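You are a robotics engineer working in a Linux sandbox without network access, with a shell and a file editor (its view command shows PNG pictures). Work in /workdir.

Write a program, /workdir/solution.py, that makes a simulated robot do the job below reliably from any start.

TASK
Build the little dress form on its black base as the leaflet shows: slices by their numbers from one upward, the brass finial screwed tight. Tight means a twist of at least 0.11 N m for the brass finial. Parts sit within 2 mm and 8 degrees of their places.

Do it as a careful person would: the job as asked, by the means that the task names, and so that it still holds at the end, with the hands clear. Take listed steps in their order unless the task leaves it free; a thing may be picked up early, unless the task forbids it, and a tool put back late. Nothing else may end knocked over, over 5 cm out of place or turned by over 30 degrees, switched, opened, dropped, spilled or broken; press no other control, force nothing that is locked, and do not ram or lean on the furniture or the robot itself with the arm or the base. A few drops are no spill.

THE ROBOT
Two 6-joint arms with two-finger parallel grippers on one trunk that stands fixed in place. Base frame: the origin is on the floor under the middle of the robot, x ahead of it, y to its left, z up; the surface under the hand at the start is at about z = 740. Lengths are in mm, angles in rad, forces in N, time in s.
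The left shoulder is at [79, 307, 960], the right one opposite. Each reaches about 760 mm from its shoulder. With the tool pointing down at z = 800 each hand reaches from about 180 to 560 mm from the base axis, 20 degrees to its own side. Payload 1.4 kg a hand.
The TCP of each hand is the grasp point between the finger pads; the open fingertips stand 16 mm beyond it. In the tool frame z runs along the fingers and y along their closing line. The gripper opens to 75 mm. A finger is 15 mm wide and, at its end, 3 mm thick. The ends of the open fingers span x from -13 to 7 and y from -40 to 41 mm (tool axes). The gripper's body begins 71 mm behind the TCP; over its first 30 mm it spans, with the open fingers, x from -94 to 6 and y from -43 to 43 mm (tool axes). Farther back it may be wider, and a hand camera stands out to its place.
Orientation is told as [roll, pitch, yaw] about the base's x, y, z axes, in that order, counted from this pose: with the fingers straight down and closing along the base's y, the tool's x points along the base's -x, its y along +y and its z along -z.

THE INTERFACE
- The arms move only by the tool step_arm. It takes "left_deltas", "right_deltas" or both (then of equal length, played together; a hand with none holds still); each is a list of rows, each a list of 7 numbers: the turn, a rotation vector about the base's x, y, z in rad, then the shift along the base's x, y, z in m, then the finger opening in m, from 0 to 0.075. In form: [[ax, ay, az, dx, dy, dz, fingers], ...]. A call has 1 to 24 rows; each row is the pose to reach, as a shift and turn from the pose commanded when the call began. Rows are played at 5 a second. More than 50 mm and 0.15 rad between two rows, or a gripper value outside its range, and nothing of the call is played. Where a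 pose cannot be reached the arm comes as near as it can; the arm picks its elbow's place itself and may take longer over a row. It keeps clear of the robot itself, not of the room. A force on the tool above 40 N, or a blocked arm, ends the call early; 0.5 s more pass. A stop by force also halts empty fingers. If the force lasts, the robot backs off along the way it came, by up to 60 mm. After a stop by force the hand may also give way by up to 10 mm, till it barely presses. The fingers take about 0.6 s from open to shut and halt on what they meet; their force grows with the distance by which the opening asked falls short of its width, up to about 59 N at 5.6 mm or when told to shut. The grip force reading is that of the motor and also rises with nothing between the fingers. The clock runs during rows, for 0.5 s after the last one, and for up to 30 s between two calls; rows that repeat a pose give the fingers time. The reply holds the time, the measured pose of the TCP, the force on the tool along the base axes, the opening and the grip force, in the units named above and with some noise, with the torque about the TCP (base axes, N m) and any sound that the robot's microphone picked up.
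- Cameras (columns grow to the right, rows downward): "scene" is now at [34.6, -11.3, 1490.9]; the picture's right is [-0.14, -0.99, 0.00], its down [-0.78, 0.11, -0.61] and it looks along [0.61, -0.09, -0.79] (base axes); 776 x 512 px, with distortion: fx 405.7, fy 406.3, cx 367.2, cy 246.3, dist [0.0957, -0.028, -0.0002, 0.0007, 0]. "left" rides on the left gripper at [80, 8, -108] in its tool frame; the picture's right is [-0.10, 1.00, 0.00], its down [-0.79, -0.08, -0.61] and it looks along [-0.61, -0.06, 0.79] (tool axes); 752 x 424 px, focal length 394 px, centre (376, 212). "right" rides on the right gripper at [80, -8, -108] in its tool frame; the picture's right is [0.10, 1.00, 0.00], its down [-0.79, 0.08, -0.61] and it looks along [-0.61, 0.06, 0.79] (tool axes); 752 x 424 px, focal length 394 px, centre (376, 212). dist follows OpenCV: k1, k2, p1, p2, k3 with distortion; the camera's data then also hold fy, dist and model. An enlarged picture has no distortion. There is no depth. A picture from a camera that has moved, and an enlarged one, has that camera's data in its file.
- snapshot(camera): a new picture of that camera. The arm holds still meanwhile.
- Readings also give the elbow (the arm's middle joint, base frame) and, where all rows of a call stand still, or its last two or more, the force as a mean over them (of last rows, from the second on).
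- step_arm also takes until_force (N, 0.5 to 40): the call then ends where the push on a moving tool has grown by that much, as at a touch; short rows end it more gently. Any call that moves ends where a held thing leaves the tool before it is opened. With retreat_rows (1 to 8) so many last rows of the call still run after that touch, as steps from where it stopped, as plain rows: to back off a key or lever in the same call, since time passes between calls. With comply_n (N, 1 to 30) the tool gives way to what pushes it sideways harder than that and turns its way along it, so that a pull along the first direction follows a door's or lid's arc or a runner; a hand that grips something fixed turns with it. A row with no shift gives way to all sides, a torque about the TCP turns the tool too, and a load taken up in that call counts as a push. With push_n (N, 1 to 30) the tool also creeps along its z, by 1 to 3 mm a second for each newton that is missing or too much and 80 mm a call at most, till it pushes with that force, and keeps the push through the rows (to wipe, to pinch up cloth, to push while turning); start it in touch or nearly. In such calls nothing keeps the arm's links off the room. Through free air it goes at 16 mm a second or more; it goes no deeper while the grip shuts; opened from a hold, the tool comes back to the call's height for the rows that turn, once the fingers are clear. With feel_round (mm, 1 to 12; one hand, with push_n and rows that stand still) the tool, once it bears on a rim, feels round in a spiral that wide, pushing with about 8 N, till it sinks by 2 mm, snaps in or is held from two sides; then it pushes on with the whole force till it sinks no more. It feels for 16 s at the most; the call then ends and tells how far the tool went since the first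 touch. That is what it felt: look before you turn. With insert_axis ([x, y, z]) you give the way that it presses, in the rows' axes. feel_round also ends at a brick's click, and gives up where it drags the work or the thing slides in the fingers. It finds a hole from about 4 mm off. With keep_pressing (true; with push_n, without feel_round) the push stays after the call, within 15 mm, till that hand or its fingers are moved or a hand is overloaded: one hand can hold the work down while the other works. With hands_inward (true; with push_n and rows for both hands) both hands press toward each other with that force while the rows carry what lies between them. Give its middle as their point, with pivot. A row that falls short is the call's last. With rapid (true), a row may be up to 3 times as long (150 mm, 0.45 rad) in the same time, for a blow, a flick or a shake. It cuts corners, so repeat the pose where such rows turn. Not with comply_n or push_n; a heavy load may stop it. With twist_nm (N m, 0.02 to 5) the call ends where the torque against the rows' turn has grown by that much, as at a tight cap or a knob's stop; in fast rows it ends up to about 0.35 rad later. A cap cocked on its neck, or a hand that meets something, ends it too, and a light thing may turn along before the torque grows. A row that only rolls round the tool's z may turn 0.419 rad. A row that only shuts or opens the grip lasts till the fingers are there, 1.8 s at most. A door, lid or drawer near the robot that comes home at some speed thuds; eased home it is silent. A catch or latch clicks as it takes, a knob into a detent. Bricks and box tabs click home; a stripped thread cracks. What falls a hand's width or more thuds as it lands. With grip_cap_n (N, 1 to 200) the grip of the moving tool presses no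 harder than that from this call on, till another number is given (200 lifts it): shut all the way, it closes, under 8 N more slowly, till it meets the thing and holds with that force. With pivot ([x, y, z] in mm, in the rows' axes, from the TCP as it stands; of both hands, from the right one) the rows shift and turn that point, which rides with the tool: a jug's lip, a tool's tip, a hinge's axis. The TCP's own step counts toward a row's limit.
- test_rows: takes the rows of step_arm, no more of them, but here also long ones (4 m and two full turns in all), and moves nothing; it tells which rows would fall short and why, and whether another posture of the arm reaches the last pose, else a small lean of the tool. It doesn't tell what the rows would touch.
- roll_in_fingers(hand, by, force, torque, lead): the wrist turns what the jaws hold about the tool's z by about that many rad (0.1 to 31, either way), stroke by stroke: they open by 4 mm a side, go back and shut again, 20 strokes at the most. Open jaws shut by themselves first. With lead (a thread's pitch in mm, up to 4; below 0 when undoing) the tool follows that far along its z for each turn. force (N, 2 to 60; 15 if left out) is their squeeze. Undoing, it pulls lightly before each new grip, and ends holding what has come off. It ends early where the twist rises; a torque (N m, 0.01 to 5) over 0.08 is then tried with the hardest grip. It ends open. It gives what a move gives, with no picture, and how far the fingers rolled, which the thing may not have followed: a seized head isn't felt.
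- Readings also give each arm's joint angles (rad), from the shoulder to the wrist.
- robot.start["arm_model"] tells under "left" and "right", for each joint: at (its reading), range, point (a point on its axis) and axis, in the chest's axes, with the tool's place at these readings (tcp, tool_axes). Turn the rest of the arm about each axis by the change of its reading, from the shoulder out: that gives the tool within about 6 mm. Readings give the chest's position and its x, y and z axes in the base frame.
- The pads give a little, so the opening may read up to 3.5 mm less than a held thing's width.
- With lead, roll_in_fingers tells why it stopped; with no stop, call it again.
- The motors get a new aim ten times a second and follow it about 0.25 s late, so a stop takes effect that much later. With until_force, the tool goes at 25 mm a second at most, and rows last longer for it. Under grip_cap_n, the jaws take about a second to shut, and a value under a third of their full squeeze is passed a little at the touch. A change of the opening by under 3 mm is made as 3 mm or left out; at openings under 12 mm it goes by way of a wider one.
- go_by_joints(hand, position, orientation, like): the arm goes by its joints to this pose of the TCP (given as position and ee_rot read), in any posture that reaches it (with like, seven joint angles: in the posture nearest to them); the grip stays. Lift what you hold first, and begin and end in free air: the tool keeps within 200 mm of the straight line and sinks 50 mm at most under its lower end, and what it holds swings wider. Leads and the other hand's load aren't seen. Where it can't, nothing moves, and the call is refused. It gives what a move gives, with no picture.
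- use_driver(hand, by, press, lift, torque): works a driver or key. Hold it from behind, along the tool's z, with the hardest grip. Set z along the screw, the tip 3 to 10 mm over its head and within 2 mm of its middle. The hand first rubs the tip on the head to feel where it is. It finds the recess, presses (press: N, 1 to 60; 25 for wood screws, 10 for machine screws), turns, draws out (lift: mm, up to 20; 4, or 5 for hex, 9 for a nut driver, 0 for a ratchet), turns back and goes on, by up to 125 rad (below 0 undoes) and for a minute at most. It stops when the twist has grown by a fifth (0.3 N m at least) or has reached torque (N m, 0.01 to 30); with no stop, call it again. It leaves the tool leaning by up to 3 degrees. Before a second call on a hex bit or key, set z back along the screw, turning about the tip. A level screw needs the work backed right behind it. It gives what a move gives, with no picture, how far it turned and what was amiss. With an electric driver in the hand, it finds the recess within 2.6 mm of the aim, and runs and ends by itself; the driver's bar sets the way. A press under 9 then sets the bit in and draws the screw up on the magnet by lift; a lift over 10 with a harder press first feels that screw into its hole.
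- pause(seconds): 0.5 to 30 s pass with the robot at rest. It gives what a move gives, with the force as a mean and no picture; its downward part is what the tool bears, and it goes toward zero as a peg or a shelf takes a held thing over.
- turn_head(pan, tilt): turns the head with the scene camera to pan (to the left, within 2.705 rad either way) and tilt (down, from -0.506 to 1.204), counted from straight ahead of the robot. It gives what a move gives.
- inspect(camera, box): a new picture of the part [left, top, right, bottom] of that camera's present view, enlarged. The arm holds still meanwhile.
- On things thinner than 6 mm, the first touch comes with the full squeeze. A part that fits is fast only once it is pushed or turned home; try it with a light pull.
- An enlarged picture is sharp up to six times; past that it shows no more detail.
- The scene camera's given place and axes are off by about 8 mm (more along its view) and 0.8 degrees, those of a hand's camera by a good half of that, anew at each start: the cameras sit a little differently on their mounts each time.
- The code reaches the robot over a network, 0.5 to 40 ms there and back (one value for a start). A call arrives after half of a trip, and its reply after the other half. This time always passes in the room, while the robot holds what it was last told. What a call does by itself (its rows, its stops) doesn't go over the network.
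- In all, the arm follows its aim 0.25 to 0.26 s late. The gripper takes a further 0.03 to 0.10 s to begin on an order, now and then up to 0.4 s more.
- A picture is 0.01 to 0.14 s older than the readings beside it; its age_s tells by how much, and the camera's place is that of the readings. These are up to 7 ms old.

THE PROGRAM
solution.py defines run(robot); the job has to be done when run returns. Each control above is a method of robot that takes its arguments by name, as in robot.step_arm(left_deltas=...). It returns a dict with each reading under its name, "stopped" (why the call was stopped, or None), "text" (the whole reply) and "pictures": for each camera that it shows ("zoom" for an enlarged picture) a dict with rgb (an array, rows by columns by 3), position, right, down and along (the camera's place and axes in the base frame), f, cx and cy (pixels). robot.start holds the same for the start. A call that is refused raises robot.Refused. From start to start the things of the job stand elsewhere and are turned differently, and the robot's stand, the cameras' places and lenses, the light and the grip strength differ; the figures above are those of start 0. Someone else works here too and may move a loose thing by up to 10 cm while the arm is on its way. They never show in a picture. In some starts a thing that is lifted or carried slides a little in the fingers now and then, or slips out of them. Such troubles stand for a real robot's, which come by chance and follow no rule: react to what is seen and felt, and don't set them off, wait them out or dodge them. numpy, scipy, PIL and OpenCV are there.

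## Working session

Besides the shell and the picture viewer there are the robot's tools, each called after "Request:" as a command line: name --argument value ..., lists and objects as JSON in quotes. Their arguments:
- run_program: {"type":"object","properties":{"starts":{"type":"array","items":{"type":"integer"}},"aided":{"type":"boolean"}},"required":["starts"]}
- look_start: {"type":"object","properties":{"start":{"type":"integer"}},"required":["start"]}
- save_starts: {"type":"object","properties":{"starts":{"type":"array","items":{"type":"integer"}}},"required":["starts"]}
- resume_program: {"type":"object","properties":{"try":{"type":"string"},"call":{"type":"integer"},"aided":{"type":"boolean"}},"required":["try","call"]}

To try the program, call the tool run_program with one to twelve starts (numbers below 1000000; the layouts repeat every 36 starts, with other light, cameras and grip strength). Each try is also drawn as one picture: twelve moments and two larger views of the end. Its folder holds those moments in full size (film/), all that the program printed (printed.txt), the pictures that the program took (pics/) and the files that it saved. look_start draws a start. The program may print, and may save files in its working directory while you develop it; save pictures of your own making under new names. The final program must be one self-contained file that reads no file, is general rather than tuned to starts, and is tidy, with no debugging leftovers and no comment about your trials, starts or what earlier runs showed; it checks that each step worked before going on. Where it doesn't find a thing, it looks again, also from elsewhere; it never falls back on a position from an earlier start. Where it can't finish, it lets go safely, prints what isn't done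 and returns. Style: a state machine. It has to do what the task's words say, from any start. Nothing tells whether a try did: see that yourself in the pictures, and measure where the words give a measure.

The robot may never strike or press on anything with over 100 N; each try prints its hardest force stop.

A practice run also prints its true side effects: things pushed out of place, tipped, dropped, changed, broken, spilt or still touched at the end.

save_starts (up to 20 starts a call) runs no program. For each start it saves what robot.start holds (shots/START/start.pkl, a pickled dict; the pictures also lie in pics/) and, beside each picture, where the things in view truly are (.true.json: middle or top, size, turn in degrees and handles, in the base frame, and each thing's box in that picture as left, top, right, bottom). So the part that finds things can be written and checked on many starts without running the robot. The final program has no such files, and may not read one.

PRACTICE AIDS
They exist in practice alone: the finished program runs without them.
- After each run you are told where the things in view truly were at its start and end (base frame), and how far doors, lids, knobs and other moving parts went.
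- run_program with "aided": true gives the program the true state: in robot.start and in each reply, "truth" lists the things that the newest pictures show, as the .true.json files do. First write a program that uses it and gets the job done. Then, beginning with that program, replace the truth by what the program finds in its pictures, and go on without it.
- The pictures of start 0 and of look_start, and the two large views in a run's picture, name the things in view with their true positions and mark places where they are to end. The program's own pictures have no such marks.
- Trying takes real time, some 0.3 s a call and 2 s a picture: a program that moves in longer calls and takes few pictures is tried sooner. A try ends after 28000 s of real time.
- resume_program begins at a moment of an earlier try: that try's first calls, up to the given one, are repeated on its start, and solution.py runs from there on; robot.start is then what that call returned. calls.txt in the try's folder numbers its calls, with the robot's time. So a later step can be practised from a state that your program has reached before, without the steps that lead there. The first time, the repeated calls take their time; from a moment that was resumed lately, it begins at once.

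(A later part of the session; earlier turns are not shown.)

```bash
cd /workdir && cat src/i_job.py
```

```text
# ---------------------------------------------------------------- the job

SEATED = 1.25  # the finial's height over the disc, as measured, below which it is about to bear on it
TWIST_LIMIT = 0.17  # N m, as the wrist reckons it
WIND_UP = np.radians(22)  # the stack gives 0.007 N m a degree, so this much spring shows a twist of over 0.15 N m
ROCKING = np.radians([36, -29, 23, -17, 12, -7, 3, 0])  # shares out the play of the joints between both ways
PATIENCE = 10  # setbacks for each part


def parked(arm):
    return shift(200, -520 * SIDE[arm.hand], 980) @ tool(-0.9 * SIDE[arm.hand], 0.1)


class Job:
    """A state machine: each state does one step, checks that it worked and returns the next state."""

    def __init__(self, robot):
        readings = dict(robot.start)
        self.robot, self.head, self.room = robot, Head(robot), Room()
        self.arms = [Arm(robot, hand, readings) for hand in SIDE]
        self.arm, self.move, self.gauge, self.wrench = self.arms[0], None, None, None
        self.setbacks = dict.fromkeys(ORDER, 0)
        self.calibrated = self.threaded = self.tight = False

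    def run(self, state):
        while state:
            try:
                state = state()
            except (Trouble, self.robot.Refused) as trouble:
                print(f"{self.name}: {trouble}")
                self.setbacks[self.name] += 1
                state = None if state == self.give_up else self.give_up if self.setbacks[self.name] > PATIENCE else self.recover

    @property
    def name(self):
        """The part that is next to go on."""
        return ORDER[self.room.built]

    def other(self, arm):
        return self.arms[arm is self.arms[0]]

    def travel(self, arm, q, exact=False):
        arm.follow(self.room.route(arm, q, self.other(arm)), exact)

    def park(self, arm):
        q = joints(arm.hand, parked(arm))
        if norm(q - arm.q) > 0.15:
            self.travel(arm, q)

    def make_room(self, poses):
        """Park the idle arm if it is near any of these tool poses."""
        idle = self.other(self.arm)
        balls = arm_balls(self.arm, self.arm.solve(np.array([T @ shift(z=-b) for T in poses for b in (0, BACK_OFF)])), 75)
        if self.room.clearance(idle, idle.q, np.zeros((1, 4)), idle.opening, other=balls)[0] < 40:
            self.park(idle)

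    def eyes(self):
        """The cameras that search the table, each brought to its place in turn."""
        for arm in self.arms:
            self.park(arm)
        for pan, tilt in ((-0.1, 0.98), (-0.7, 1.05), (0.5, 1.05)):
            self.head.aim(pan, tilt)
            yield self.head
        for arm in self.arms if self.calibrated else ():
            for aside in (0, 280):
                point = self.room.base[:3, 3] + [50, -aside * SIDE[arm.hand], 0]
                self.travel(arm, self.room.lookout(arm, self.other(arm), point, 0.5 * SIDE[arm.hand]), True)
                yield arm
            self.park(arm)

    # The states, in the order in which they are gone through.

    def begin(self):
        for arm in self.arms:
            arm.jump(joints(arm.hand, parked(arm)))
        return self.survey

    def survey(self):
        """Find the parts that are not charted, and any that have been moved."""
        room = self.room
        for eye in self.eyes():
            names = ORDER[room.built:]
            finds = search(eye, names, [name for name in names if name not in room.loose], room.covers())
            if room.base is None and len(finds) > 8:
                self.head.level(finds)
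            room.loose.update({find.name: laid_flat(find.name, find.pose, find.eye) for find in finds})
            if "base" in room.loose:
                room.base, room.built = room.loose.pop("base"), 1
                Chart(eye.look()).furnish(room)
            if all(name in room.loose for name in ORDER[room.built:]):
                break
        if self.name not in room.loose:
            self.setbacks[self.name] += PATIENCE // 3
            raise Trouble("it is nowhere to be seen")
        return self.choose if self.calibrated else self.calibrate

    def calibrate(self):
        """Let each arm learn its errors by looking at its fingers and, from three sides, at the base."""
        for arm in self.arms:
            fingers_found = False
            for side in (0.0, -0.7, 0.7):
                self.travel(arm, self.room.lookout(arm, self.other(arm), self.room.base[:3, 3], side), True)
                fingers_found = fingers_found or arm.find_fingers()
                arm.sight([SHAPE["base"]], self.room.base, "base", self.room.covers(), FAINT)
            self.park(arm)
        self.calibrated = True
        return self.choose

    def choose(self):
        self.move = self.room.plan(self.name, self.arms)
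        self.arm = self.move.arm
        self.make_room([T @ self.move.grip.pose for T in (self.room.loose[self.name], self.move.goal)])
        return self.pick

    def pick(self):
        arm, name, grip, room = self.arm, self.name, self.move.grip, self.room
        shape, charted = SHAPE[name], room.loose[name]
        shapes = [shape, OUTLINE[name]] if name == "finial" else [shape]
        arm.opening = grip.opening
        self.travel(arm, arm.solve(charted @ grip.pose @ shift(z=-BACK_OFF)))
        covers = [cover for cover in room.covers() if cover[0] is not shape and norm((cover[1] - charted)[:2, 3]) < 200]
        del room.loose[name]
        arm.glide(arm.sight(shapes, charted, name, covers) @ grip.pose @ shift(z=-28))
        seen = arm.sight(shapes, charted, name, covers)
        arm.glide(shift(z=1) @ seen @ grip.pose, 8, exact=True)
        fit = arm.look(apply(seen, shape.middle), shape.radius + 3).find(shape, seen, weights([0.008, 0.008, 0.02], 1.5), 5)
        if fit.quality < 0.33:
            raise Trouble("it is not between the fingers")
        arm.settle(fit.pose @ grip.pose, 1.2, tries=4)
        hold = inv(arm.pose) @ fit.pose
        arm.grip(grip.width)
        arm.glide(shift(z=35) @ arm.pose)
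        arm.load = name, hold
        arm.follow_load(arm.look(apply(arm.held, shape.middle), shape.radius), loose=True)
        return self.find_key if name == "neck" else self.replan if self.move.final else self.put_down

    def find_key(self):
        """The neck looks the same all round, so the other hand looks at the socket in its underside."""
        arm, watcher = self.arm, self.other(self.arm)
        side = SIDE[watcher.hand]
        self.travel(watcher, watcher.solve(shift(300, -300 * side, 980) @ tool(0.9 * side, 1.1)))
        self.travel(arm, self.room.showing(arm, watcher), True)
        fit = watcher.look(arm.held[:3, 3], 32).find(SOCKET, arm.held, weights(0.03, 4), 14, turn(2, np.arange(36) * np.pi / 18))
        if fit.quality < FOUND:
            raise Trouble("its socket is not to be seen")
        arm.load = "neck", arm.load[1] @ turn(2, heading(inv(arm.held) @ fit.pose))
        return self.replan

    def replan(self):
        """Plan the rest of the move with the grip as it has turned out."""
        self.move = self.room.plan(self.name, self.arms, self.arm)
        self.make_room([self.move.goal @ self.move.grip.pose])
        return self.carry if self.move.final else self.put_down

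    def put_down(self):
        """Set the part on the table, where it can be taken in a better grip."""
        arm, name, goal = self.arm, self.name, self.move.goal
        self.travel(arm, arm.solve(shift(z=35) @ goal @ inv(arm.load[1])))
        arm.follow_load(arm.look(apply(arm.held, SHAPE[name].middle), SHAPE[name].radius), loose=True)
        arm.glide(shift(z=6) @ goal @ inv(arm.load[1]))
        arm.glide(shift(z=-2) @ goal @ inv(arm.load[1]), 3, True, False)
        held = arm.held
        arm.let_go()
        fit = arm.look(apply(held, SHAPE[name].middle), SHAPE[name].radius + 8).find(SHAPE[name], held, weights(0.03, 3), 8)
        arm.glide(arm.pose @ shift(z=-45))
        if fit.quality < FOUND:
            raise Trouble("it did not stay where it was put down")
        self.room.loose[name] = laid_flat(name, fit.pose, (arm.pose @ arm.mount)[:3, 3])
        return self.choose

    def carry(self):
        """Bring the part over the stack and the other hand's camera to its side."""
        arm, watcher, room, goal = self.arm, self.other(self.arm), self.room, self.move.goal
        below, seat = stack(room.built), room.seat(self.name)
        above = shift(z=PEG_HEIGHT[ORDER[room.built - 1]] + 30) @ goal @ inv(arm.load[1])
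        self.travel(arm, arm.solve(shift(*-20 * unit(above[:3, 2] * [1, 1, 0])) @ above))
        post = room.watch_post(watcher, arm, goal @ inv(arm.load[1]))
        if norm(post - watcher.q) > 0:
            self.travel(watcher, post, True)
        side_top = watcher.sight([below], seat, "stack", least=FAINT)
        arm.follow_load(arm.look(arm.held[:3, 3], SHAPE[self.name].radius + 8), loose=True)
        top = arm.sight([below], seat, "stack", least=FAINT)
        self.gauge = Gauge(arm, watcher, below, top, side_top, inv(seat) @ goal)
        return self.insert

    def insert(self):
        """Line the part up and lower it till the peg has gone in, trying a little to each side if it has not."""
        arm, gauge, peg = self.arm, self.gauge, PEG_HEIGHT[ORDER[self.room.built - 1]]
        hover, depth = (4.5, 3.0) if self.name == "finial" else (2.5, 5.0)  # the thread takes the finial at a touch
        for aside in ((0, 0), (0, 0), (1.2, 0), (-1.2, 0), (0, 1.2), (0, -1.2)):
            arm.glide(shift(*aside, peg + hover + 1) @ gauge.goal @ inv(arm.load[1]), 10, True)
            gauge.align(peg + hover, aside)
            height = gauge.sink(peg - depth, aside)
            if self.name == "finial":
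                return self.thread
            if height < peg - 2:
                return self.seat
            arm.glide(shift(z=peg + 3 - height) @ arm.pose, 3, True)
        raise Trouble("it does not go onto the peg")

    def seat(self):
        if self.gauge.sink(-1) > 1.2 and self.gauge.sink(-3) > 2.5:
            raise Trouble("it does not go home")
        self.arm.let_go()
        return self.check

    def check(self):
        """See whether the released part sits on its seat; if it sits askew on the stack, it is taken again."""
        gauge, self.gauge, errors = self.gauge, None, []
        for error in gauge.released(self.name):
            if abs(error[5]) < 2.2 and norm(error[:2]) < 0.07:
                self.room.built += 1
                return self.choose
            errors.append(error)
        if errors:
            self.room.loose[self.name] = nudge(self.move.goal, errors[0])
        raise Trouble("it does not sit on its seat")

    def thread(self):
        """Give the finial its first turn in the grip in which it was brought."""
        arm, axis, start = self.arm, shift(*self.arm.held[:3, 3]), self.arm.pose
        self.threaded, self.gauge = True, None
        arm.follow(arm.solve(shift(z=-0.03 * np.arange(1, 13)) @ axis @ turn(2, -0.08 * np.arange(1, 13)) @ inv(axis) @ start), True, False)
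        arm.let_go(45)
        return self.engage

    def engage(self):
        """Bring the arm with the longest stroke to the finial and let it find the stack's axis from both ends."""
        room, seat = self.room, self.room.seat("finial")
        self.arm = arm = max(self.arms, key=lambda arm: min(np.ptp(stroke_range(room, arm)), 1.45))
        rise, self.wrench = self.wrench.rise if self.wrench else 6.5, Wrench(arm, stroke_range(room, arm), seat)
        wrench, middle = self.wrench, np.mean(stroke_range(room, arm))
        wrench.rise, wrench.yaw, arm.opening = rise, middle, 42.0
        self.park(self.other(arm))
        room.loose["finial"] = shift(z=rise) @ seat
        self.travel(arm, arm.solve(knurl_grip(wrench.point, middle) @ shift(z=-45)), True)
        del room.loose["finial"]
        wrench.measure()
        arm.glide(knurl_grip(wrench.point, middle), 8)
        centres = {}
        for yaw in (middle, wrench.low, wrench.high):
            wrench.swing(yaw)
            centres[yaw] = wrench.top[:3, 3]
        wrench.centres = centres
        return self.screw

    def screw(self):
        """Run the finial down with a grip so light that it would slip before it forced anything."""
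        wrench = self.wrench
        for _ in range(45):
            before = wrench.rise
            for _ in range(4):
                if wrench.rise < SEATED:
                    return self.tighten
                wrench.take(wrench.high, 12)
                wrench.turn([wrench.low])
                wrench.release()
            if before - wrench.rise < 0.25:
                break
        raise Trouble("it does not go down its thread")

    def tighten(self):
        """Turn till the twist stops the hand, with the stack wound up like a spring as the proof of it."""
        wrench, limit, start = self.wrench, TWIST_LIMIT, self.wrench.high
        for _ in range(12):
            wrench.take(start, 30)
            if not wrench.turn([wrench.low], twist_nm=limit):
                wrench.release()
                continue
            wound = None if wrench.hides_top else self.head.posture(self.room)[1]
            wrench.turn([min(wrench.yaw + 0.5, wrench.high)])
            wrench.release()
            wrench.arm.jump(wrench.arm.q)
            wrench.swing(wrench.aside)
            if wound is not None:
                self.tight = self.head.posture(self.room)[1] - wound > WIND_UP
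                if self.tight:
                    return self.straighten
                limit += 0.03
            start = max(wrench.aside, wrench.low + 0.9)
        raise Trouble("it does not get tight")

    def straighten(self):
        """Tightening has taken up the play of every joint one way: rock the top till it stands square over the base."""
        wrench = self.wrench
        for _ in range(5):
            wrench.swing(wrench.aside)
            offset, twist = self.head.posture(self.room)
            if norm(offset) < 1.2 and abs(twist) < np.radians(3):
                break
            wrench.centres = {yaw: centre + wrench.top[:3, 3] - wrench.centres[wrench.aside] - offset for yaw, centre in wrench.centres.items()}
            swings = (ROCKING if abs(twist) > np.radians(6) else ROCKING[-4:]) - twist
            start = (wrench.low + wrench.high - max(swings.max(), 0) - min(swings.min(), 0)) / 2
            wrench.take(start, 15, 0.8)
            wrench.turn(start + swings)
            self.arm.settle(knurl_grip(wrench.point, wrench.yaw), 0.6, tries=3)
            wrench.release()
        return self.finish

    def finish(self):
        self.arm.let_go(70)
        for arm in self.arms:
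            self.park(arm)
        offset, twist = self.head.posture(self.room)
        print(f"Built, with the finial tight; the top stands {norm(offset):.1f} mm and {np.degrees(twist):.0f} degrees off.")

    def recover(self):
        """After a setback: get clear, then go on from what is still known."""
        arm = self.arm
        if self.room.base is None:
            return self.begin
        if arm.load and arm.width > 5 and not self.threaded:
            arm.glide(shift(z=25) @ arm.pose)
            try:
                arm.follow_load(arm.look(apply(arm.held, SHAPE[self.name].middle), SHAPE[self.name].radius + 12), loose=True)
            except Trouble:
                arm.load = None
                return self.recover
            self.gauge = None
            if self.setbacks[self.name] % 2 and self.name != "neck":
                return self.replan
            self.move = self.room.staging(self.name, self.arms, arm)
            return self.put_down
        if norm(joints(arm.hand, parked(arm)) - arm.q) > 0.15:
            arm.let_go(50)
        if self.threaded:
            return self.engage
        return self.check if self.gauge else self.choose if self.name in self.room.loose and self.calibrated else self.survey

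    def give_up(self):
        """Put down what is in the hand, get clear and say what is not done."""
        left = ORDER[self.room.built:]
        print("Not done: " + ("the finial is not tight" if self.threaded and not self.tight else
                              "the form is not squared up" if self.tight else "not put on: " + ", ".join(left)))
        if self.arm.load and not self.threaded:
            self.move = self.room.staging(self.name, self.arms, self.arm)
            self.put_down()
        for arm in self.arms:
            self.park(arm)


def run(robot):
    job = Job(robot)
    job.run(job.begin)
```

```bash
cd /workdir && cat src/a_geometry.py src/b_shapes.py
```

```text
"""Build the dress form: survey the table, stack the parts in the leaflet's order, screw on the finial.

Lengths are in mm and angles in rad; a pose is a 4 x 4 matrix. A part's own frame has its origin at the
bottom of its axis, x along its long side and -y towards its front.
"""
import itertools
from dataclasses import dataclass

import cv2
import numpy as np
from scipy import ndimage
from scipy.spatial import ConvexHull
from scipy.spatial.transform import Rotation

TABLE = 740.0
UP = np.array([0.0, 0.0, 1.0])


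class Trouble(Exception):
    """A step did not work; the state machine decides what to do about it."""


# ---------------------------------------------------------------- geometry

def turn(axis, angle):
    """Poses that turn about the coordinate axis 0, 1 or 2."""
    angle = np.asarray(angle, float)
    T = np.zeros(angle.shape + (4, 4))
    i, j = (axis + 1) % 3, (axis + 2) % 3
    T[..., axis, axis] = T[..., 3, 3] = 1
    T[..., i, i] = T[..., j, j] = np.cos(angle)
    T[..., j, i] = np.sin(angle)
    T[..., i, j] = -T[..., j, i]
    return T


def shift(x=0.0, y=0.0, z=0.0):
    T = np.zeros(np.broadcast(x, y, z).shape + (4, 4)) + np.eye(4)
    T[..., 0, 3], T[..., 1, 3], T[..., 2, 3] = x, y, z
    return T


def pose(R, p):
    T = np.eye(4)
    T[:3, :3], T[:3, 3] = R, p
    return T


def inv(T):
    return np.linalg.inv(T)


def apply(T, points):
    return np.asarray(points, float) @ T[:3, :3].T + T[:3, 3]


def norm(v):
    return np.linalg.norm(v, axis=-1)


def unit(v):
    return v / (norm(v)[..., None] + 1e-12)


def wrap(angle):
    return (angle + np.pi) % (2 * np.pi) - np.pi


def nudge(T, x):
    """T turned about its own origin by x[:3] and shifted by x[3:], both in the outer axes."""
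    return pose(Rotation.from_rotvec(x[:3]).as_matrix() @ T[:3, :3], T[:3, 3] + x[3:])


def gap(T, origin):
    """The nudge that takes origin to T."""
    return np.r_[Rotation.from_matrix(T[:3, :3] @ origin[:3, :3].T).as_rotvec(), T[:3, 3] - origin[:3, 3]]


def heading(T):
    return np.arctan2(T[1, 0], T[0, 0])


def lean(T):
    return np.arccos(np.clip(T[2, 2], -1, 1))


def standing(x, y, yaw, z=TABLE):
    return shift(x, y, z) @ turn(2, yaw)


def weights(turns, shifts):
    """The information matrix of a pose that is known to these standard deviations."""
    return np.diag(1 / np.square(np.r_[np.broadcast_to(turns, 3), np.broadcast_to(shifts, 3)]))


# ---------------------------------------------------------------- kinematics

SIDE = {"right": 1, "left": -1}
LOW = np.array([-2.583, -1.535, 0.035, -1.535, 0.035, -2.059])
HIGH = np.array([3.019, 2.059, 3.054, 1.535, 3.106, 2.059])
DOWN = np.diag([-1.0, 1.0, -1.0, 1.0])
WRIST_TO_TCP = np.array([-44.0, 0.0, -166.34])
JOINT_AXES = (2, 1, 1, 1, 0, 2)


def shoulder(hand):
    return np.array([60.0, -300.0 * SIDE[hand], 960.0])


def tool(yaw, pitch):
    """A tool orientation with level jaws; with pitch the fingers point ahead and the camera sinks."""
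    return turn(2, yaw) @ turn(1, -np.asarray(pitch)) @ DOWN


def chain(hand, q):
    """The frames of the six joints and of the TCP."""
    s, half = SIDE[hand], np.pi / 2
    angles = (s * q[..., 0], q[..., 1], q[..., 2] - half, q[..., 3] - half, s * (half - q[..., 4]), -s * q[..., 5])
    links = (shoulder(hand), (20, 0, 0), (0, 0, 264), (245, 0, 60), (0, 0, -74), (0, 0, 0))
    frames = []
    for axis, angle, link in zip(JOINT_AXES, angles, links):
        step = turn(axis, angle)
        step[..., :3, 3] = link
        frames.append(frames[-1] @ step if frames else step)
    return frames + [frames[-1] @ shift(*WRIST_TO_TCP) @ DOWN]


def jacobian(hand, frames, point):
    """Turn and shift of a point that rides with the tool, for each joint."""
    s = SIDE[hand]
    axes = np.stack([f[..., :3, a] * sign for f, a, sign in zip(frames, JOINT_AXES, (s, 1, 1, 1, -s, -s))], -2)
    origins = np.stack([f[..., :3, 3] for f in frames[:6]], -2)
    return np.concatenate([axes, np.cross(axes, point[..., None, :] - origins)], -1).swapaxes(-1, -2)


def joints(hand, T):
    """Joint angles for TCP poses, elbow up; NaN where a pose is out of reach."""
    s, upper, fore = SIDE[hand], 264.0, np.hypot(245, 60)
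    W = (T @ DOWN)[..., :3, :3]
    wrist = T[..., :3, 3] - W @ WRIST_TO_TCP - shoulder(hand)
    azimuth = np.arctan2(wrist[..., 1], wrist[..., 0])
    M = turn(2, -azimuth)[..., :3, :3] @ W
    pitch = np.arctan2(M[..., 0, 2], M[..., 2, 2])
    r = norm(wrist[..., :2]) - 20 + 74 * np.sin(pitch)
    z = wrist[..., 2] + 74 * np.cos(pitch)
    d = np.hypot(r, z)
    cosine = np.where(d < upper + fore - 1, (upper ** 2 + d ** 2 - fore ** 2) / (2 * upper * d), np.nan)
    lift = np.arctan2(r, z) - np.arccos(np.clip(cosine, -1, 1))
    slope = np.arctan2(60, 245) - np.arctan2(z - upper * np.cos(lift), r - upper * np.sin(lift))
    return np.stack([s * azimuth, lift, slope - lift + np.pi / 2, pitch - slope + np.pi / 2,
                     np.pi / 2 + s * np.arcsin(np.clip(M[..., 1, 2], -1, 1)),
                     -s * np.arctan2(M[..., 1, 0], M[..., 1, 1])], -1)


def slack(q):
    """How far joint angles are from the ends of their ranges and from a stretched elbow."""
    low = np.maximum(LOW, [-9, -9, 0.42, -9, 0.2, -9])
    high = np.minimum(HIGH, [9, 9, 9, 9, 2.94, 9])
    return np.nan_to_num(np.minimum(q - low, high - q).min(-1), nan=-9.0)


# ---------------------------------------------------------------- shapes of the parts and the fingers

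SLICES = tuple(f"slice {n}" for n in range(1, 10))
ORDER = ("base", "foot", "stem", "hem") + SLICES + ("shoulder", "neck", "disc", "finial")
HEIGHT = dict(zip(ORDER, (19.0, 18.0, 34.0, 14.0) + (18.0,) * 11 + (8.3, 26.3)))
SEAT = dict(zip(ORDER, np.cumsum([0.0] + [HEIGHT[name] for name in ORDER[:-1]])))
PEG_HEIGHT = dict(zip(ORDER, (11.0, 10.0, 10.0) + (9.0,) * 11 + (16.0, 7.7, 0.0)))  # what stands above a part's top
KEYED = ORDER[:-3]  # the parts that carry a keyed peg
ROUND = ORDER[-2:]  # the parts that fit at any turn
LYING = shift(z=10.9) @ turn(1, np.pi / 2) @ shift(z=-9.0)  # the finial on its side, knob towards +x
BANDS = {"slice 3": 8.0, "slice 5": 9.6, "slice 8": 5.7}

# Sections of the torso, from the bottom of slice 1 to the top of slice 9: half length, back, front, bust.
TORSO = np.array([
    [43.05, 27.90, 26.12, 0.00], [43.54, 29.45, 26.61, 0.00], [43.28, 30.46, 26.61, 0.00],
    [40.45, 28.32, 25.80, 0.00], [33.38, 21.71, 22.42, 0.00], [31.82, 19.96, 21.43, 0.00],
    [34.93, 21.57, 23.30, 0.13], [37.92, 22.79, 27.16, 4.65], [39.83, 24.08, 25.58, 3.04],
    [43.39, 21.48, 18.82, 0.11]])
BULGE = np.array([
    [0.10, 0.00, 0.00, 0.00], [-0.03, -0.05, 0.00, 0.00], [0.10, -0.10, 0.28, 0.00],
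    [0.52, 0.51, 0.34, 0.00], [-0.75, 0.03, -0.04, 0.00], [-0.25, 0.00, 0.00, 0.00],
    [-0.03, 0.12, -0.22, -0.07], [-0.05, -0.09, 0.14, 0.23], [0.77, 0.71, 0.41, -0.63]])
SHOULDER = np.array([
    [3.0, 43.06, 20.47, 17.79], [7.5, 41.59, 18.90, 15.86], [13.0, 31.33, 16.93, 14.72], [18.0, 16.94, 15.10, 14.08]])
HEM = ((0, 1.5), (0.2, 0.75), (0.75, 0.2), (1.5, 0), (12, 0), (13, 0.27), (13.73, 1), (14, 2))  # height, inset
# Turned parts, each as convex pieces of (radius, height).
TURNED = {
    "base": [[(61.5, 0.0), (61.95, 7.6), (59.0, 9.0), (28.0, 18.6)]],
    "foot": [[(26.9, 0.0), (27.05, 11.0), (24.5, 14.0), (21.5, 16.2), (17.5, 17.7), (12.0, 18.05)]],
    "stem": [[(17.45, 0.0), (17.5, 12.0), (12.9, 16.0)], [(12.9, 16.0), (12.2, 21.0), (12.15, 27.0)],
             [(12.15, 27.0), (19.0, 31.0), (19.05, 34.1)]],
    "neck": [[(15.86, 0.0), (14.07, 18.0)], [(2.98, 18.0), (2.98, 32.5), (2.04, 34.0)]],
    "disc": [[(16.0, 0.0), (16.0, 8.26)]],
    "finial": [[(9.9, 0.0), (10.9, 1.0), (10.9, 13.1), (8.7, 15.6)], [(3.3, 15.0), (3.3, 18.0)],
               [(3.3, 17.5), (6.3, 20.4), (6.2, 23.35), (2.8, 26.3)]]}


def oval(z, half, back, front, bust=0.0, power=2.3, count=72):
    angle = np.arange(count) * 2 * np.pi / count
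    c, s = np.cos(angle), np.sin(angle)
    x, y = half * np.sign(c) * abs(c) ** (2 / power), np.sign(s) * abs(s) ** (2 / power)
    y = y * np.where(s > 0, back, front + bust * np.exp(-((abs(x) - 14.7) / 14.2) ** 2))
    return np.c_[x, y, np.full(count, z)]


def circle(radius, z):
    return oval(z, radius, radius, radius, power=2, count=int(np.clip(2 * radius + 12, 16, 96)))


def trapezoid(z, inset=0.0):
    front, back, depth = 7.02 - 0.69 * inset, 11.51 - 1.44 * inset, 6.0 - inset
    return np.array([[front, -depth, z], [back, depth, z], [-back, depth, z], [-front, -depth, z]])


def section(name, z):
    n, t = SLICES.index(name), z / HEIGHT[name]
    return oval(z, *(TORSO[n] * (1 - t) + TORSO[n + 1] * t + BULGE[n] * 4 * t * (1 - t)))


def solids(name):
    """A part as a list of convex pieces, each a stack of rings."""
    top, rise = HEIGHT[name], PEG_HEIGHT[name]
    if name in SLICES:
        pieces = [[section(name, z) for z in np.linspace(0, top, 4)]]
    elif name == "shoulder":
        pieces = [[oval(0, *TORSO[9])] + [oval(*row) for row in SHOULDER]]
    elif name == "hem":
        pieces = [[oval(z, 45 - inset, 29 - inset, 29 - inset, power=2) for z, inset in HEM]]
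    else:
        pieces = [[circle(piece[0][0], z) * [r / piece[0][0], r / piece[0][0], 1] for r, z in piece]
                  for piece in TURNED[name]]
    if name in KEYED:
        pieces.append([trapezoid(top), trapezoid(top + rise - 1.58), trapezoid(top + rise, 1.27)])
    return [np.array(piece) for piece in pieces]


def markings(name):
    """Rings that show on a part's surface, each with the way that it faces."""
    if name in BANDS:
        rings = [section(name, BANDS[name] + edge) for edge in (-1.6, 1.6)]
        return [(ring, unit(np.cross(np.roll(ring, -1, 0) - ring, UP))) for ring in rings]
    label = np.array([[-20.0, -38.5, 16.0], [-20.0, -46.3, 13.5], [20.0, -46.3, 13.5], [20.0, -38.5, 16.0]])
    return {"base": [(label, UP), (circle(28.0, 18.9), UP)], "disc": [(circle(3.35, 8.26), UP)],
            "finial": [(circle(3.25, 0.0), -UP)]}.get(name, [])


def planes(points):
    return np.unique(ConvexHull(points).equations.round(3), axis=0)


def hidden(points, eye, faces, skin):
    """Which points the convex body with these faces, shrunk by skin, hides from the eye."""
    depth = -(points @ faces[:, :3].T + faces[:, 3] + skin)
    rate = (eye - points) @ faces[:, :3].T
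    t = depth / np.where(abs(rate) < 1e-9, 1e-9, rate)
    return np.maximum(np.where(rate < 0, t, 0).max(1), 0) < np.where(rate >= 0, t, 1).min(1)


class Shape:
    """Points along the edges of a body, with the two faces that meet at each of them."""

    def __init__(self, pieces, marks=(), bodies=None, skin=0.4, spacing=1.5, knurled=False):
        self.skin, self.knurled, edges = skin, knurled, []
        for rings in pieces:
            after, up = np.roll(rings, -1, 1), np.broadcast_to(UP, rings[:1].shape)
            walls = unit(np.cross(after[1:] - rings[:-1], rings[1:] - after[:-1]))
            faces = np.concatenate([-up, walls, up])
            edges += [(rings, after, faces[:-1], faces[1:]), (rings[:-1], rings[1:], np.roll(walls, 1, 1), walls)]
        for ring, normal in marks:
            edges.append((ring, np.roll(ring, -1, 0)) + (np.broadcast_to(normal, ring.shape),) * 2)
        start, end, one, other = (np.concatenate([edge[i].reshape(-1, 3) for edge in edges]) for i in range(4))
        counts = np.maximum(1, np.round(norm(end - start) / spacing)).astype(int)
        edge = np.repeat(np.arange(len(counts)), counts)
        t = (np.concatenate([np.arange(n) for n in counts]) + 0.5) / counts[edge]
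        self.points = start[edge] + (end - start)[edge] * t[:, None]
        self.tangent, self.length = unit(end - start)[edge], (norm(end - start) / counts)[edge]
        self.one, self.other = one[edge], other[edge]
        self.sharp = ((one * other).sum(1) < (-1 if knurled else 0.85))[edge] | (edge >= len(start) - sum(len(m[0]) for m in marks))
        self.usable, self.pieces = np.ones(len(edge), bool), [rings.reshape(-1, 3) for rings in pieces]
        self.bodies = [planes(rings[:, ::max(1, rings.shape[1] // 20)].reshape(-1, 3)) for rings in bodies or pieces]
        self.middle = (self.points.min(0) + self.points.max(0)) / 2
        self.radius = norm(self.points - self.middle).max()

    def seen(self, eye):
        """Indices of the points on outlines and creases in sight of the eye; a knurled body shows only its silhouette."""
        ray = eye - self.points
        a, b = (ray * self.one).sum(1), (ray * self.other).sum(1)
        index = np.nonzero(self.usable & ((a * b < 0) | (self.sharp & (a > 0) & (b > 0))))[0]
        for faces in self.bodies:
            for viewer in (eye, -100 * eye)[:1 + self.knurled]:
                index = index[~hidden(self.points[index], viewer, faces, 0.4 if viewer is eye else 0.2)]
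        return index


def fingers(opening):
    """The two fingers in the tool frame."""
    sections = ((-45, -58.6, 7.0, 21.0, 2.65), (-11.5, -28.9, 6.8, 7.1, 0.6), (16, -6.4, 6.0, 2.85, 0.0))
    one = np.array([[[x0, inner, z], [x1, inner, z], [x1, outer, z], [x0, min(outer, inner + 3), z]]
                    for z, x0, x1, outer, inner in sections]) + [0, opening / 2, 0]
    pair = [one, one[:, ::-1] * [1, -1, 1]]
    shape = Shape(pair, bodies=[finger[i:i + 2] for finger in pair for i in (0, 1)], skin=-0.8)
    shape.usable = (abs(shape.tangent[:, 2]) > 0.01) | (shape.points[:, 2] > 15)
    return shape


def stack(count):
    """The upper end of the first count parts put together, with its origin where the next part is to sit."""
    pieces, bodies, marks = [], [], []
    for index in range(max(count - 3, 0), count):
        name, down = ORDER[index], UP * (SEAT[ORDER[count]] - SEAT[ORDER[index]])
        own = [piece - down for piece in solids(name)[:-1 if name in KEYED and index < count - 1 else None]]
        bodies += own
        marks += [(ring - down, normal) for ring, normal in markings(name)]
        if pieces and ORDER[index - 1] in SLICES:
            own[0] = np.concatenate([pieces.pop(), own[0][1:]])
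        pieces += own
    return Shape(pieces, marks, bodies)


SHAPE = {name: Shape(solids(name), markings(name)) for name in ORDER}
OUTLINE = {**SHAPE, "finial": Shape(solids("finial"), knurled=True)}  # the shapes by which parts are searched for
TOP = stack(len(ORDER) - 1)  # what the finial is screwed onto
SOCKET = Shape(solids("neck")[:1], [(trapezoid(0.0, -0.3), -UP)], spacing=0.7)  # the neck from below
```

```bash
cd /workdir && cat src/c_view.py src/d_arm.py
```

```text
# ---------------------------------------------------------------- finding shapes in a picture

FOUND = 0.4  # the least quality of a fit that is believed
FAINT = 0.28  # the same for things that stay where they are and show few edges


@dataclass
class Fit:
    pose: np.ndarray
    quality: float  # the share of the expected outline that the picture shows
    information: np.ndarray
    length: float  # of the expected outline


class View:
    """An undistorted picture with its camera's pose; covers lists the (shape, pose) of what may hide things."""

    def __init__(self, picture, camera, covers=()):
        self.rgb, self.camera, self.covers = picture["rgb"], camera, list(covers)
        self.f, self.centre = picture["f"], np.array([picture["cx"], picture["cy"]]) - 0.5
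        self.size = np.array(self.rgb.shape[1::-1])
        self.layers, self.fields = {}, {}

    @property
    def eye(self):
        return self.camera[:3, 3]

    def project(self, points):
        local = (np.asarray(points, float) - self.eye) @ self.camera[:3, :3]
        return local[..., :2] / np.maximum(local[..., 2:], 1) * self.f + self.centre

    def ray(self, pixels):
        slope = (np.asarray(pixels, float) - self.centre) / self.f
        return np.concatenate([slope, np.ones(slope.shape[:-1] + (1,))], -1) @ self.camera[:3, :3].T

    def scale(self, T):
        """Pixels for each mm at this pose."""
        return self.f / max(20.0, (T[:3, 3] - self.eye) @ self.camera[:3, 2])

    def inside(self, pixels, border=4):
        return ((pixels > border) & (pixels < self.size - 1 - border)).all(-1)

    @staticmethod
    def sample(image, pixels):
        pixels = pixels.astype(np.float32)
        return cv2.remap(image, pixels[..., 0], pixels[..., 1], cv2.INTER_LINEAR, borderMode=cv2.BORDER_REPLICATE)

    def tint(self, one, other):
        """The logarithm of the ratio of two colour channels, which shadows hardly change."""
        rgb = cv2.GaussianBlur(self.rgb.astype(np.float32), (0, 0), min(self.f / 1500 + 0.3, 1.2)) + 4
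        return np.log(rgb[..., one] / rgb[..., other])

    def brass(self):
        """How much of each pixel shows brass, with its white highlights filled in."""
        mask = np.clip((self.tint(1, 2) - 0.45) / 0.25, 0, 1)
        solid = ndimage.binary_fill_holes(cv2.morphologyEx(mask, cv2.MORPH_CLOSE, np.ones((5, 5))) > 0.5)
        return np.maximum(mask, ndimage.binary_erosion(solid, border_value=1))

    def tones(self, knurled=False):
        """The picture as edges are sought in it; for a knurled part the brass is painted over in one colour."""
        if knurled not in self.layers:
            rgb = self.rgb.astype(np.float32)
            if knurled:
                rgb += self.brass()[..., None] * (np.float32([255, 200, 0]) - rgb)
            self.layers[knurled] = cv2.GaussianBlur(np.sqrt(rgb + 6) * 16, (0, 0), 1.0)
        return self.layers[knurled]

    def outline(self, shape, T):
        """The edge points in sight: their places, pixels, normals in the picture and lengths."""
        index = shape.seen(apply(inv(T), self.eye))
        points = apply(T, shape.points[index])
        pixels = self.project(points)
        along = (self.project(points + 0.1 * shape.tangent[index] @ T[:3, :3].T) - pixels) * 10
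        free = self.inside(pixels)
        for cover, at in self.covers:
            if cover is not shape:
                back = inv(at)
                for faces in cover.bodies:
                    free[free] = ~hidden(apply(back, points[free]), apply(back, self.eye), faces, cover.skin)
        length = norm(along) / self.scale(T) * shape.length[index]
        return points[free], pixels[free], (unit(along)[:, ::-1] * [1, -1])[free], length[free]

    def field(self, step, knurled):
        """The direction of edges, as doubled angles, on a grid of step pixels."""
        if (step, knurled) not in self.fields:
            small = cv2.resize(self.tones(knurled), None, fx=1 / step, fy=1 / step, interpolation=cv2.INTER_AREA)
            gx, gy = cv2.Sobel(small, -1, 1, 0) / 8, cv2.Sobel(small, -1, 0, 1) / 8
            doubled = np.stack([(gx * gx - gy * gy).sum(2), 2 * (gx * gy).sum(2)], -1)
            self.fields[step, knurled] = cv2.GaussianBlur(doubled / (norm(doubled)[..., None] + 30), (0, 0), 0.9)
        return self.fields[step, knurled]

    def slide(self, shape, T, reach, grain=0.8):
        """The best shift of a shape across the picture within reach: its score and the shifted pose."""
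        scale = self.scale(T)
        step = max(1, round(scale * grain))
        field, span = self.field(step, shape.knurled), int(reach * scale / step) + 1
        _, pixels, normal, length = self.outline(shape, T)
        if len(pixels) < 10:
            return -1.0, T
        cells = np.minimum(np.round((pixels + 0.5) / step - 0.5).astype(int), np.array(field.shape[1::-1]) - 1)
        low, high = cells.min(0), cells.max(0) + 1
        pattern = np.zeros((high[1] - low[1], high[0] - low[0], 2), np.float32)
        doubled = np.c_[normal[:, 0] ** 2 - normal[:, 1] ** 2, 2 * normal[:, 0] * normal[:, 1]]
        np.add.at(pattern, (cells[:, 1] - low[1], cells[:, 0] - low[0]), doubled * length[:, None])
        area = np.pad(field, ((span, span), (span, span), (0, 0)))[low[1]:high[1] + 2 * span, low[0]:high[0] + 2 * span]
        _, score, _, at = cv2.minMaxLoc(cv2.matchTemplate(area, pattern, cv2.TM_CCORR))
        return score / length.sum(), shift(*self.camera[:3, :2] @ ((np.array(at) - span) * step / scale)) @ T

    def edges(self, shape, T, reach):
        """For each outline point: how a nudge moves it, its distance to the picture's edge, its weight and length."""
        points, pixels, normal, length = self.outline(shape, T)
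        if len(points) < 10:
            return None
        scale = self.scale(T)
        width = max(reach * scale, 1.5)
        offsets = np.arange(-int(1.5 * width) - 3, int(1.5 * width) + 4)
        across = pixels[:, None] + normal[:, None] * offsets[:, None]
        along = normal[:, None, ::-1] * [1, -1] * min(2.0, 0.4 * scale)
        profile = sum(self.sample(self.tones(shape.knurled), across + along * k) for k in (-1, 0, 1)) / 3
        slope = norm(profile[:, 2:] - profile[:, :-2]) / 2
        a, b, c, offsets = slope[:, :-2], slope[:, 1:-1], slope[:, 2:], offsets[2:-2]
        score = np.where((b >= a) & (b > c), b / (b + 8) * np.exp(-0.5 * (offsets / width) ** 2), 0)
        best = np.arange(len(score)), score.argmax(1)
        a, b, c = a[best], b[best], c[best]
        distance = (offsets[best[1]] + np.clip(0.5 * (a - c) / np.minimum(a - 2 * b + c, -1e-6), -0.5, 0.5)) / scale
        local = (points - self.eye) @ self.camera[:3, :3]
        rate = np.c_[normal, -(normal * local[:, :2]).sum(1) / local[:, 2]] * (self.f / local[:, 2:] / scale)
        rate = rate @ self.camera[:3, :3].T
        weight = length * (score[best] > 0) * b * b / (b * b + 16)
        return np.c_[np.cross(points - T[:3, 3], rate), rate], distance, weight, length

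    def fit(self, shape, T, prior, trust, reaches=(2, 1.2, 0.8, 0.5, 0.35, 0.35)):
        """Pull the shape from pose T onto the picture's edges; trust is the information in the prior pose."""
        finest = 0.5 / self.scale(T)
        for reach in reaches:
            edges = self.edges(shape, T, reach)
            if edges is None:
                return Fit(T, 0.0, np.zeros((6, 6)), 0.0)
            rate, distance, weight, length = edges
            spread, pull, x = max(0.4 * reach, finest), trust @ gap(prior, T), np.zeros(6)
            for _ in range(4):
                weighted = rate.T * (weight / (1 + ((distance - rate @ x) / spread) ** 2) ** 2 / spread ** 2 / 8)
                x = np.linalg.solve(weighted @ rate + trust, weighted @ distance + pull)
            T = nudge(T, x)
        met = abs(distance - rate @ x) < max(0.3, 1.5 * finest)
        return Fit(T, float((weight * met).sum() / length.sum()), weighted @ rate, float(length.sum()))

    def scatter(self, fit):
        """The covariance of a fit's place; sizes tell little about distance, so it is wide along the line of sight."""
        ray = fit.pose[:3, 3] - self.eye
        own = inv(fit.information / 4 + weights(0.015, 50))[3:, 3:]
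        return own + np.outer(ray, ray) * 0.015 ** 2 + np.eye(3) * (0.05 / max(fit.quality, 0.01) ** 2) ** 2

    def find(self, shape, prior, trust, reach, turns=(np.eye(4),)):
        """Search for the shape within reach of the prior pose, also along the line of sight and in several turns."""
        sight = unit(prior[:3, 3] - self.eye)
        spread = np.sqrt(sight @ inv(trust)[3:, 3:] @ sight)
        step = 0.035 * norm(prior[:3, 3] - self.eye)
        count = int(min(2 * spread, reach) / step + 0.5)
        starts = [self.slide(shape, shift(*sight * step * k) @ prior @ turned, reach)
                  for k in range(-count, count + 1) for turned in turns]
        starts = [T for _, T in sorted(starts, key=lambda start: -start[0])[:3]]
        fits = [self.fit(shape, T, prior if len(turns) == 1 else pose(T[:3, :3], prior[:3, 3]), trust) for T in starts]
        if reach < 10:
            fits.append(self.fit(shape, prior, prior, trust, (1, 0.7, 0.5, 0.35, 0.35)))
        return max(fits, key=lambda fit: fit.quality)


# ---------------------------------------------------------------- one arm: friction, calibration, camera

FRICTION = np.array([[-7, 0, -22, -25, -14, -12], [6, 0, 15, 22, 14, 12]]) / 1000  # lead that moves a joint down, up
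JUMPINESS = np.array([0.5, 0.6, 1.0, 1.6, 1.2, 1.4]) / 1000
SUBSETS = np.array(list(itertools.product((0, 1), repeat=6)), float)
MODEL_SPREAD = np.r_[0.02, 0.04, 0.04, 0.045, 0.03, 0.03, 3e-5, 4e-5, 1.5e-4, 1.5e-4, 0.01, 0.01, 0.014, [12.0] * 3]
CHARTED = inv(weights([0.006, 0.006, 0.03], [1.5, 1.5, 0.8]))  # the covariance of a pose that the head has measured


def camera_pose(picture):
    return pose(np.array([picture["right"], picture["down"], picture["along"]]).T, picture["position"])


def zoom_box(picture, camera, point, radius):
    """The part of a camera's picture that holds a ball, in the picture's own proportions."""
    size = np.array(picture["rgb"].shape[1::-1])
    local = apply(inv(camera), point)
    slope = local[:2] / max(local[2], 20.0)
    square = slope @ slope
    k1, k2 = picture.get("dist", (0, 0))[:2]
    pixel = slope * (1 + k1 * square + k2 * square ** 2) * picture["f"] + [picture["cx"], picture["cy"]]
    half = size / 2 * np.clip(2 * picture["f"] * radius / max(local[2], 20.0) / size[1], 1 / 6, 0.99)
    pixel = np.clip(pixel, half, size - half)
    return [int(v) for v in (*(pixel - half), *(pixel + half))]


class Arm:
    """Moves in joint space, leads each joint by its friction and learns how its readings differ from the truth."""

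    def __init__(self, robot, hand, readings):
        self.robot, self.hand, self.readings = robot, hand, readings
        self.lens = robot.start["pictures"][hand]
        self.mount = inv(self.read) @ camera_pose(self.lens)
        self.errors, self.doubt = np.zeros(16), np.diag(MODEL_SPREAD ** 2)
        self.command, self.opening, self.force = self.q, 75.0, 200
        self.grit, self.stuck = np.ones((2, 6)), np.zeros((2, 6))  # friction as learnt; leads that moved nothing
        self.load = None  # the name of the held part and its pose in the tool frame

    @property
    def read(self):
        roll, pitch, yaw = self.readings[self.hand + "_ee_rot"]
        return shift(*self.readings[self.hand + "_position"]) @ turn(2, yaw) @ turn(1, pitch) @ turn(0, roll) @ DOWN

    @property
    def q(self):
        q = joints(self.hand, self.read)
        return np.delete(self.readings[self.hand + "_joint angles"], 2) if np.isnan(q).any() else q

    @property
    def pose(self):
        return self.model(self.q)

    @property
    def held(self):
        return self.pose @ self.load[1]

    @property
    def width(self):
        return self.readings[self.hand + "_opening"]

    def bend(self, q, errors):
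        """What each joint's true angle exceeds its reading by: an offset and the sag under the hand's weight."""
        frames = chain(self.hand, q)
        lever = jacobian(self.hand, frames, frames[5][..., :3, 3] - 60 * frames[5][..., :3, 2])[..., 5, :]
        return errors[:6] + np.r_[0, errors[6:10], 0] * lever

    def stand(self, errors):
        at = shift(*shoulder(self.hand))
        return nudge(at, errors[10:]) @ inv(at)

    def frames(self, q, errors=None):
        errors = self.errors if errors is None else errors
        stand = self.stand(errors)
        return [stand @ frame for frame in chain(self.hand, q + self.bend(q, errors))]

    def model(self, q, errors=None):
        return self.frames(q, errors)[-1]

    def solve(self, T):
        q = joints(self.hand, inv(self.stand(self.errors)) @ T)
        return q - self.bend(q - self.bend(q, self.errors), self.errors)

    def sensitivity(self, T):
        """How the seen pose of a thing at T changes with each error of the model."""
        q = self.q
        local = inv(self.model(q)) @ T
        return np.array([gap(self.model(q, self.errors + step) @ local, T) / step.sum()
                         for step in np.diag(MODEL_SPREAD / 50)]).T

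    def learn(self, fit, expected, spread):
        """Correct the model by a thing that was expected at a pose with this covariance; returns its pose anew."""
        local, shared = inv(self.pose) @ fit.pose, self.doubt @ self.sensitivity(expected).T
        trust = inv(spread)
        self.errors = self.errors - shared @ trust @ gap(fit.pose, expected)
        self.doubt = self.doubt - shared @ (trust - trust @ inv(trust + fit.information / 4) @ trust) @ shared.T
        self.doubt += np.diag(MODEL_SPREAD / 100) ** 2
        return self.pose @ local

    def call(self, control, **arguments):
        reply = getattr(self.robot, control)(**arguments)
        self.readings.update(reply)
        return reply

    def jump(self, q):
        """Go by joints; this also tells the program anew which pose the arm is commanded to."""
        T = chain(self.hand, q)[-1]
        angles = Rotation.from_matrix((T @ DOWN)[:3, :3]).as_euler("xyz")
        self.call("go_by_joints", hand=self.hand, position=T[:3, 3].tolist(), orientation=angles.tolist(),
                  like=np.insert(q, 2, 0).tolist())
        self.command = q

    def rows(self, commands):
        origin = chain(self.hand, self.command)[-1]
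        return [(np.r_[gap(T, origin), self.opening] / [1, 1, 1, 1000, 1000, 1000, 1000]).tolist()
                for T in chain(self.hand, np.array(commands))[-1]]

    def play(self, commands, hold=0, **options):
        """Send joint commands as rows, cut to the length that a row may have; true if a twist limit ended them."""
        steps, last = [], self.command
        for q in np.clip(commands, LOW + 0.004, HIGH - 0.004):
            change = gap(chain(self.hand, q)[-1], chain(self.hand, last)[-1])
            count = int(max(norm(change[:3]) / 0.125, norm(change[3:]) / 42, abs(q - last).max() / 0.14)) + 1
            steps += list(np.linspace(last, q, count + 1)[1:])
            last = q
        steps += [last] * hold
        for first in range(0, len(steps), 24):
            batch = steps[first:first + 24]
            reply = self.call("step_arm", **{self.hand + "_deltas": self.rows(batch)}, **options)
            self.command = self.q if reply["stopped"] else batch[-1]
            if "twist_nm" in options and "torque grew" in (reply["stopped"] or ""):
                return True
            if reply["stopped"] or "out of reach" in reply["text"]:
                self.jump(self.q)
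                raise Trouble(f"the {self.hand} arm was stopped: {reply['stopped'] or 'a pose was out of reach'}")
        return False

    def friction(self, q):
        """The leads at which each joint stops going down and going up; the shoulder's grow with the weight on it."""
        reach = norm(chain(self.hand, q)[5][:2, 3] - shoulder(self.hand)[:2])
        return self.grit * (FRICTION + np.outer([-0.002 - 6.5e-5 * reach, 0.008 + 3.5e-5 * reach], np.eye(6)[1]))

    def arrive(self, commands, goal, free=True):
        """Play commands, let the joints creep in, then slacken them so that none slips on; free if nothing is touched."""
        before, edges = self.q, self.friction(goal)
        self.play(list(commands) + [commands[-1]] * 2 + [goal + edges.mean(0)])
        lead, moved = commands[-1] - self.q, self.q - before
        pushed = np.array([lead < edges[0] / 2, lead > edges[1] / 2])
        self.stuck = np.where(pushed, lead, np.where(abs(moved) > 0.003, 0, self.stuck))
        if free:
            slid = pushed & (abs(moved) > 0.004)
            self.grit = np.clip(self.grit * np.where(slid, 0.8 + 0.2 * lead / edges, 1), 0.6, 2.2)

    def follow(self, path, exact=False, free=True, **options):
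        """Move through joint waypoints."""
        anchor, lead, commands = self.q, self.command - self.q, []
        for q in path:
            moves = abs(q - anchor) > 0.0015
            down, up = self.friction(q)
            lead = np.where(moves, np.where(q > anchor, up, down), lead)
            anchor = np.where(moves, q, anchor)
            commands.append(anchor + lead)
        self.stuck = np.zeros((2, 6))
        return self.arrive(commands, anchor, free) if exact else self.play(commands, **options)

    def line(self, T, step=15.0):
        """Joint waypoints along the straight way to pose T."""
        start = self.pose
        change = gap(T, start)
        count = int(max(norm(change[3:]) / step, norm(change[:3]) / (step / 200))) + 1
        path = self.solve(np.array([nudge(start, change * k / count) for k in range(1, count + 1)]))
        if np.isnan(path).any() or (path < LOW).any() or (path > HIGH).any():
            raise Trouble(f"the {self.hand} arm cannot go straight there")
        return path

    def correct(self, change, point, scale):
        """Nudge the tool about a point with those joints that do so most surely; scale weighs the six errors."""
        q = self.q
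        J = jacobian(self.hand, chain(self.hand, q), point) * scale[:, None]
        options = J * SUBSETS[:, None, :]
        moves = np.linalg.solve(options.swapaxes(1, 2) @ options + 1e-3 * np.eye(6),
                                ((change * scale) @ options)[..., None])[..., 0]
        edges = self.friction(q)
        edge, stuck = (np.where(moves > 0, pair[1], pair[0]) for pair in (edges, self.stuck))
        lead = np.sign(moves) * np.maximum(abs(0.9 * edge + moves), abs(stuck + 0.5 * moves) + 0.001)
        likely = (moves + 0.7 * (lead - 0.9 * edge - moves)) * SUBSETS
        noise = (JUMPINESS * SUBSETS) ** 2 + (0.1 * moves) ** 2
        best = (norm(likely @ J.T - change * scale) ** 2 + noise @ (J ** 2).sum(0))[1:].argmin() + 1
        self.arrive([q + np.where(SUBSETS[best] > 0, lead[best], edges.mean(0))], q + likely[best])

    def settle(self, T, within, offset=np.eye(4), scale=(30, 30, 25, 1, 1, 1), tries=8):
        """Bring the frame at offset from the TCP to pose T as the joints read it; returns the weighted error."""
        for tried in range(tries + 1):
            now = self.pose @ offset
            change = gap(T, now)
            if norm(change * scale) < within * (1 + 0.06 * tried) or tried == tries:
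                return norm(change * scale)
            self.correct(change, now[:3, 3], np.array(scale, float))

    def glide(self, T, step=15.0, exact=False, free=True):
        self.follow(self.line(T, step), exact, free)

    def jaws(self, opening):
        self.opening = min(float(opening), 75.0)
        self.play([self.command], hold=1)

    def grip(self, width, force=200):
        """Shut the jaws on something that should be this wide."""
        self.opening = 0.0
        self.play([self.command], hold=1, **({} if force == self.force else {"grip_cap_n": force}))
        self.force = force
        if not width - 4.5 < self.width < width + 3:
            raise Trouble(f"the jaws shut to {self.width:.1f} mm on something {width:.1f} mm wide")

    def let_go(self, back=30.0):
        """Open the jaws a little and draw them off what they held."""
        self.jaws(self.width + 16)
        self.load = None
        self.glide(shift(z=5) @ self.pose @ shift(z=-back))

    def look(self, point=None, radius=60.0):
        """A picture of the hand's camera, enlarged about a ball if one is given."""
        camera = self.pose @ self.mount
        if point is None:
            picture = self.robot.snapshot(camera=self.hand)["pictures"][self.hand]
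        else:
            box = zoom_box(self.lens, camera, point, radius)
            picture = self.robot.inspect(camera=self.hand, box=box)["pictures"]["zoom"]
        covers = [(fingers(self.width), self.pose)]
        if self.load:
            covers.append((SHAPE[self.load[0]], self.held))
        return View(picture, camera, covers)

    def sight(self, shapes, T, what, covers=(), least=FOUND):
        """Look for a thing that is charted at T, by any of these shapes, and learn from it; its pose for this arm."""
        J = self.sensitivity(T)
        spread = CHARTED + J @ self.doubt @ J.T
        reach = np.clip(3 * np.sqrt(np.diag(spread)[3:].max()), 6, 80)
        view = self.look(apply(T, shapes[0].middle), shapes[0].radius + reach)
        view.covers += covers
        fit = max((view.find(shape, T, inv(spread), reach) for shape in shapes), key=lambda fit: fit.quality)
        if fit.quality < least or fit.length < 25:
            raise Trouble(f"the {what} is not where it was last seen")
        return self.learn(fit, T, spread)

    def follow_load(self, view, loose=False):
        """Find the held part anew in a picture of this hand's camera; loose if it may have shifted a good deal."""
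        name, shape = self.load[0], SHAPE[self.load[0]]
        if self.width < 5:
            raise Trouble(f"the {name} has left the fingers")
        fit = view.fit(shape, self.held, self.held, weights(0.01, 0.5), (0.8, 0.5, 0.35, 0.35))
        if loose or fit.quality < 0.55:
            fit = max(fit, view.find(shape, self.held, weights(0.06, 2.5), 6), key=lambda one: one.quality)
        if fit.quality < FOUND:
            raise Trouble(f"the {name} is not where it was gripped")
        self.load = name, inv(self.pose) @ fit.pose
        view.covers[-1] = shape, fit.pose

    def find_fingers(self):
        """Learn where the camera sits on the hand from where it sees the fingers."""
        view = self.look(self.pose[:3, 3], 55)
        fit = view.find(view.covers[0][0], self.pose, weights(0.004, 5), 16)
        if fit.quality > 0.5:
            self.mount = inv(fit.pose) @ view.camera
        return fit.quality > 0.5
```

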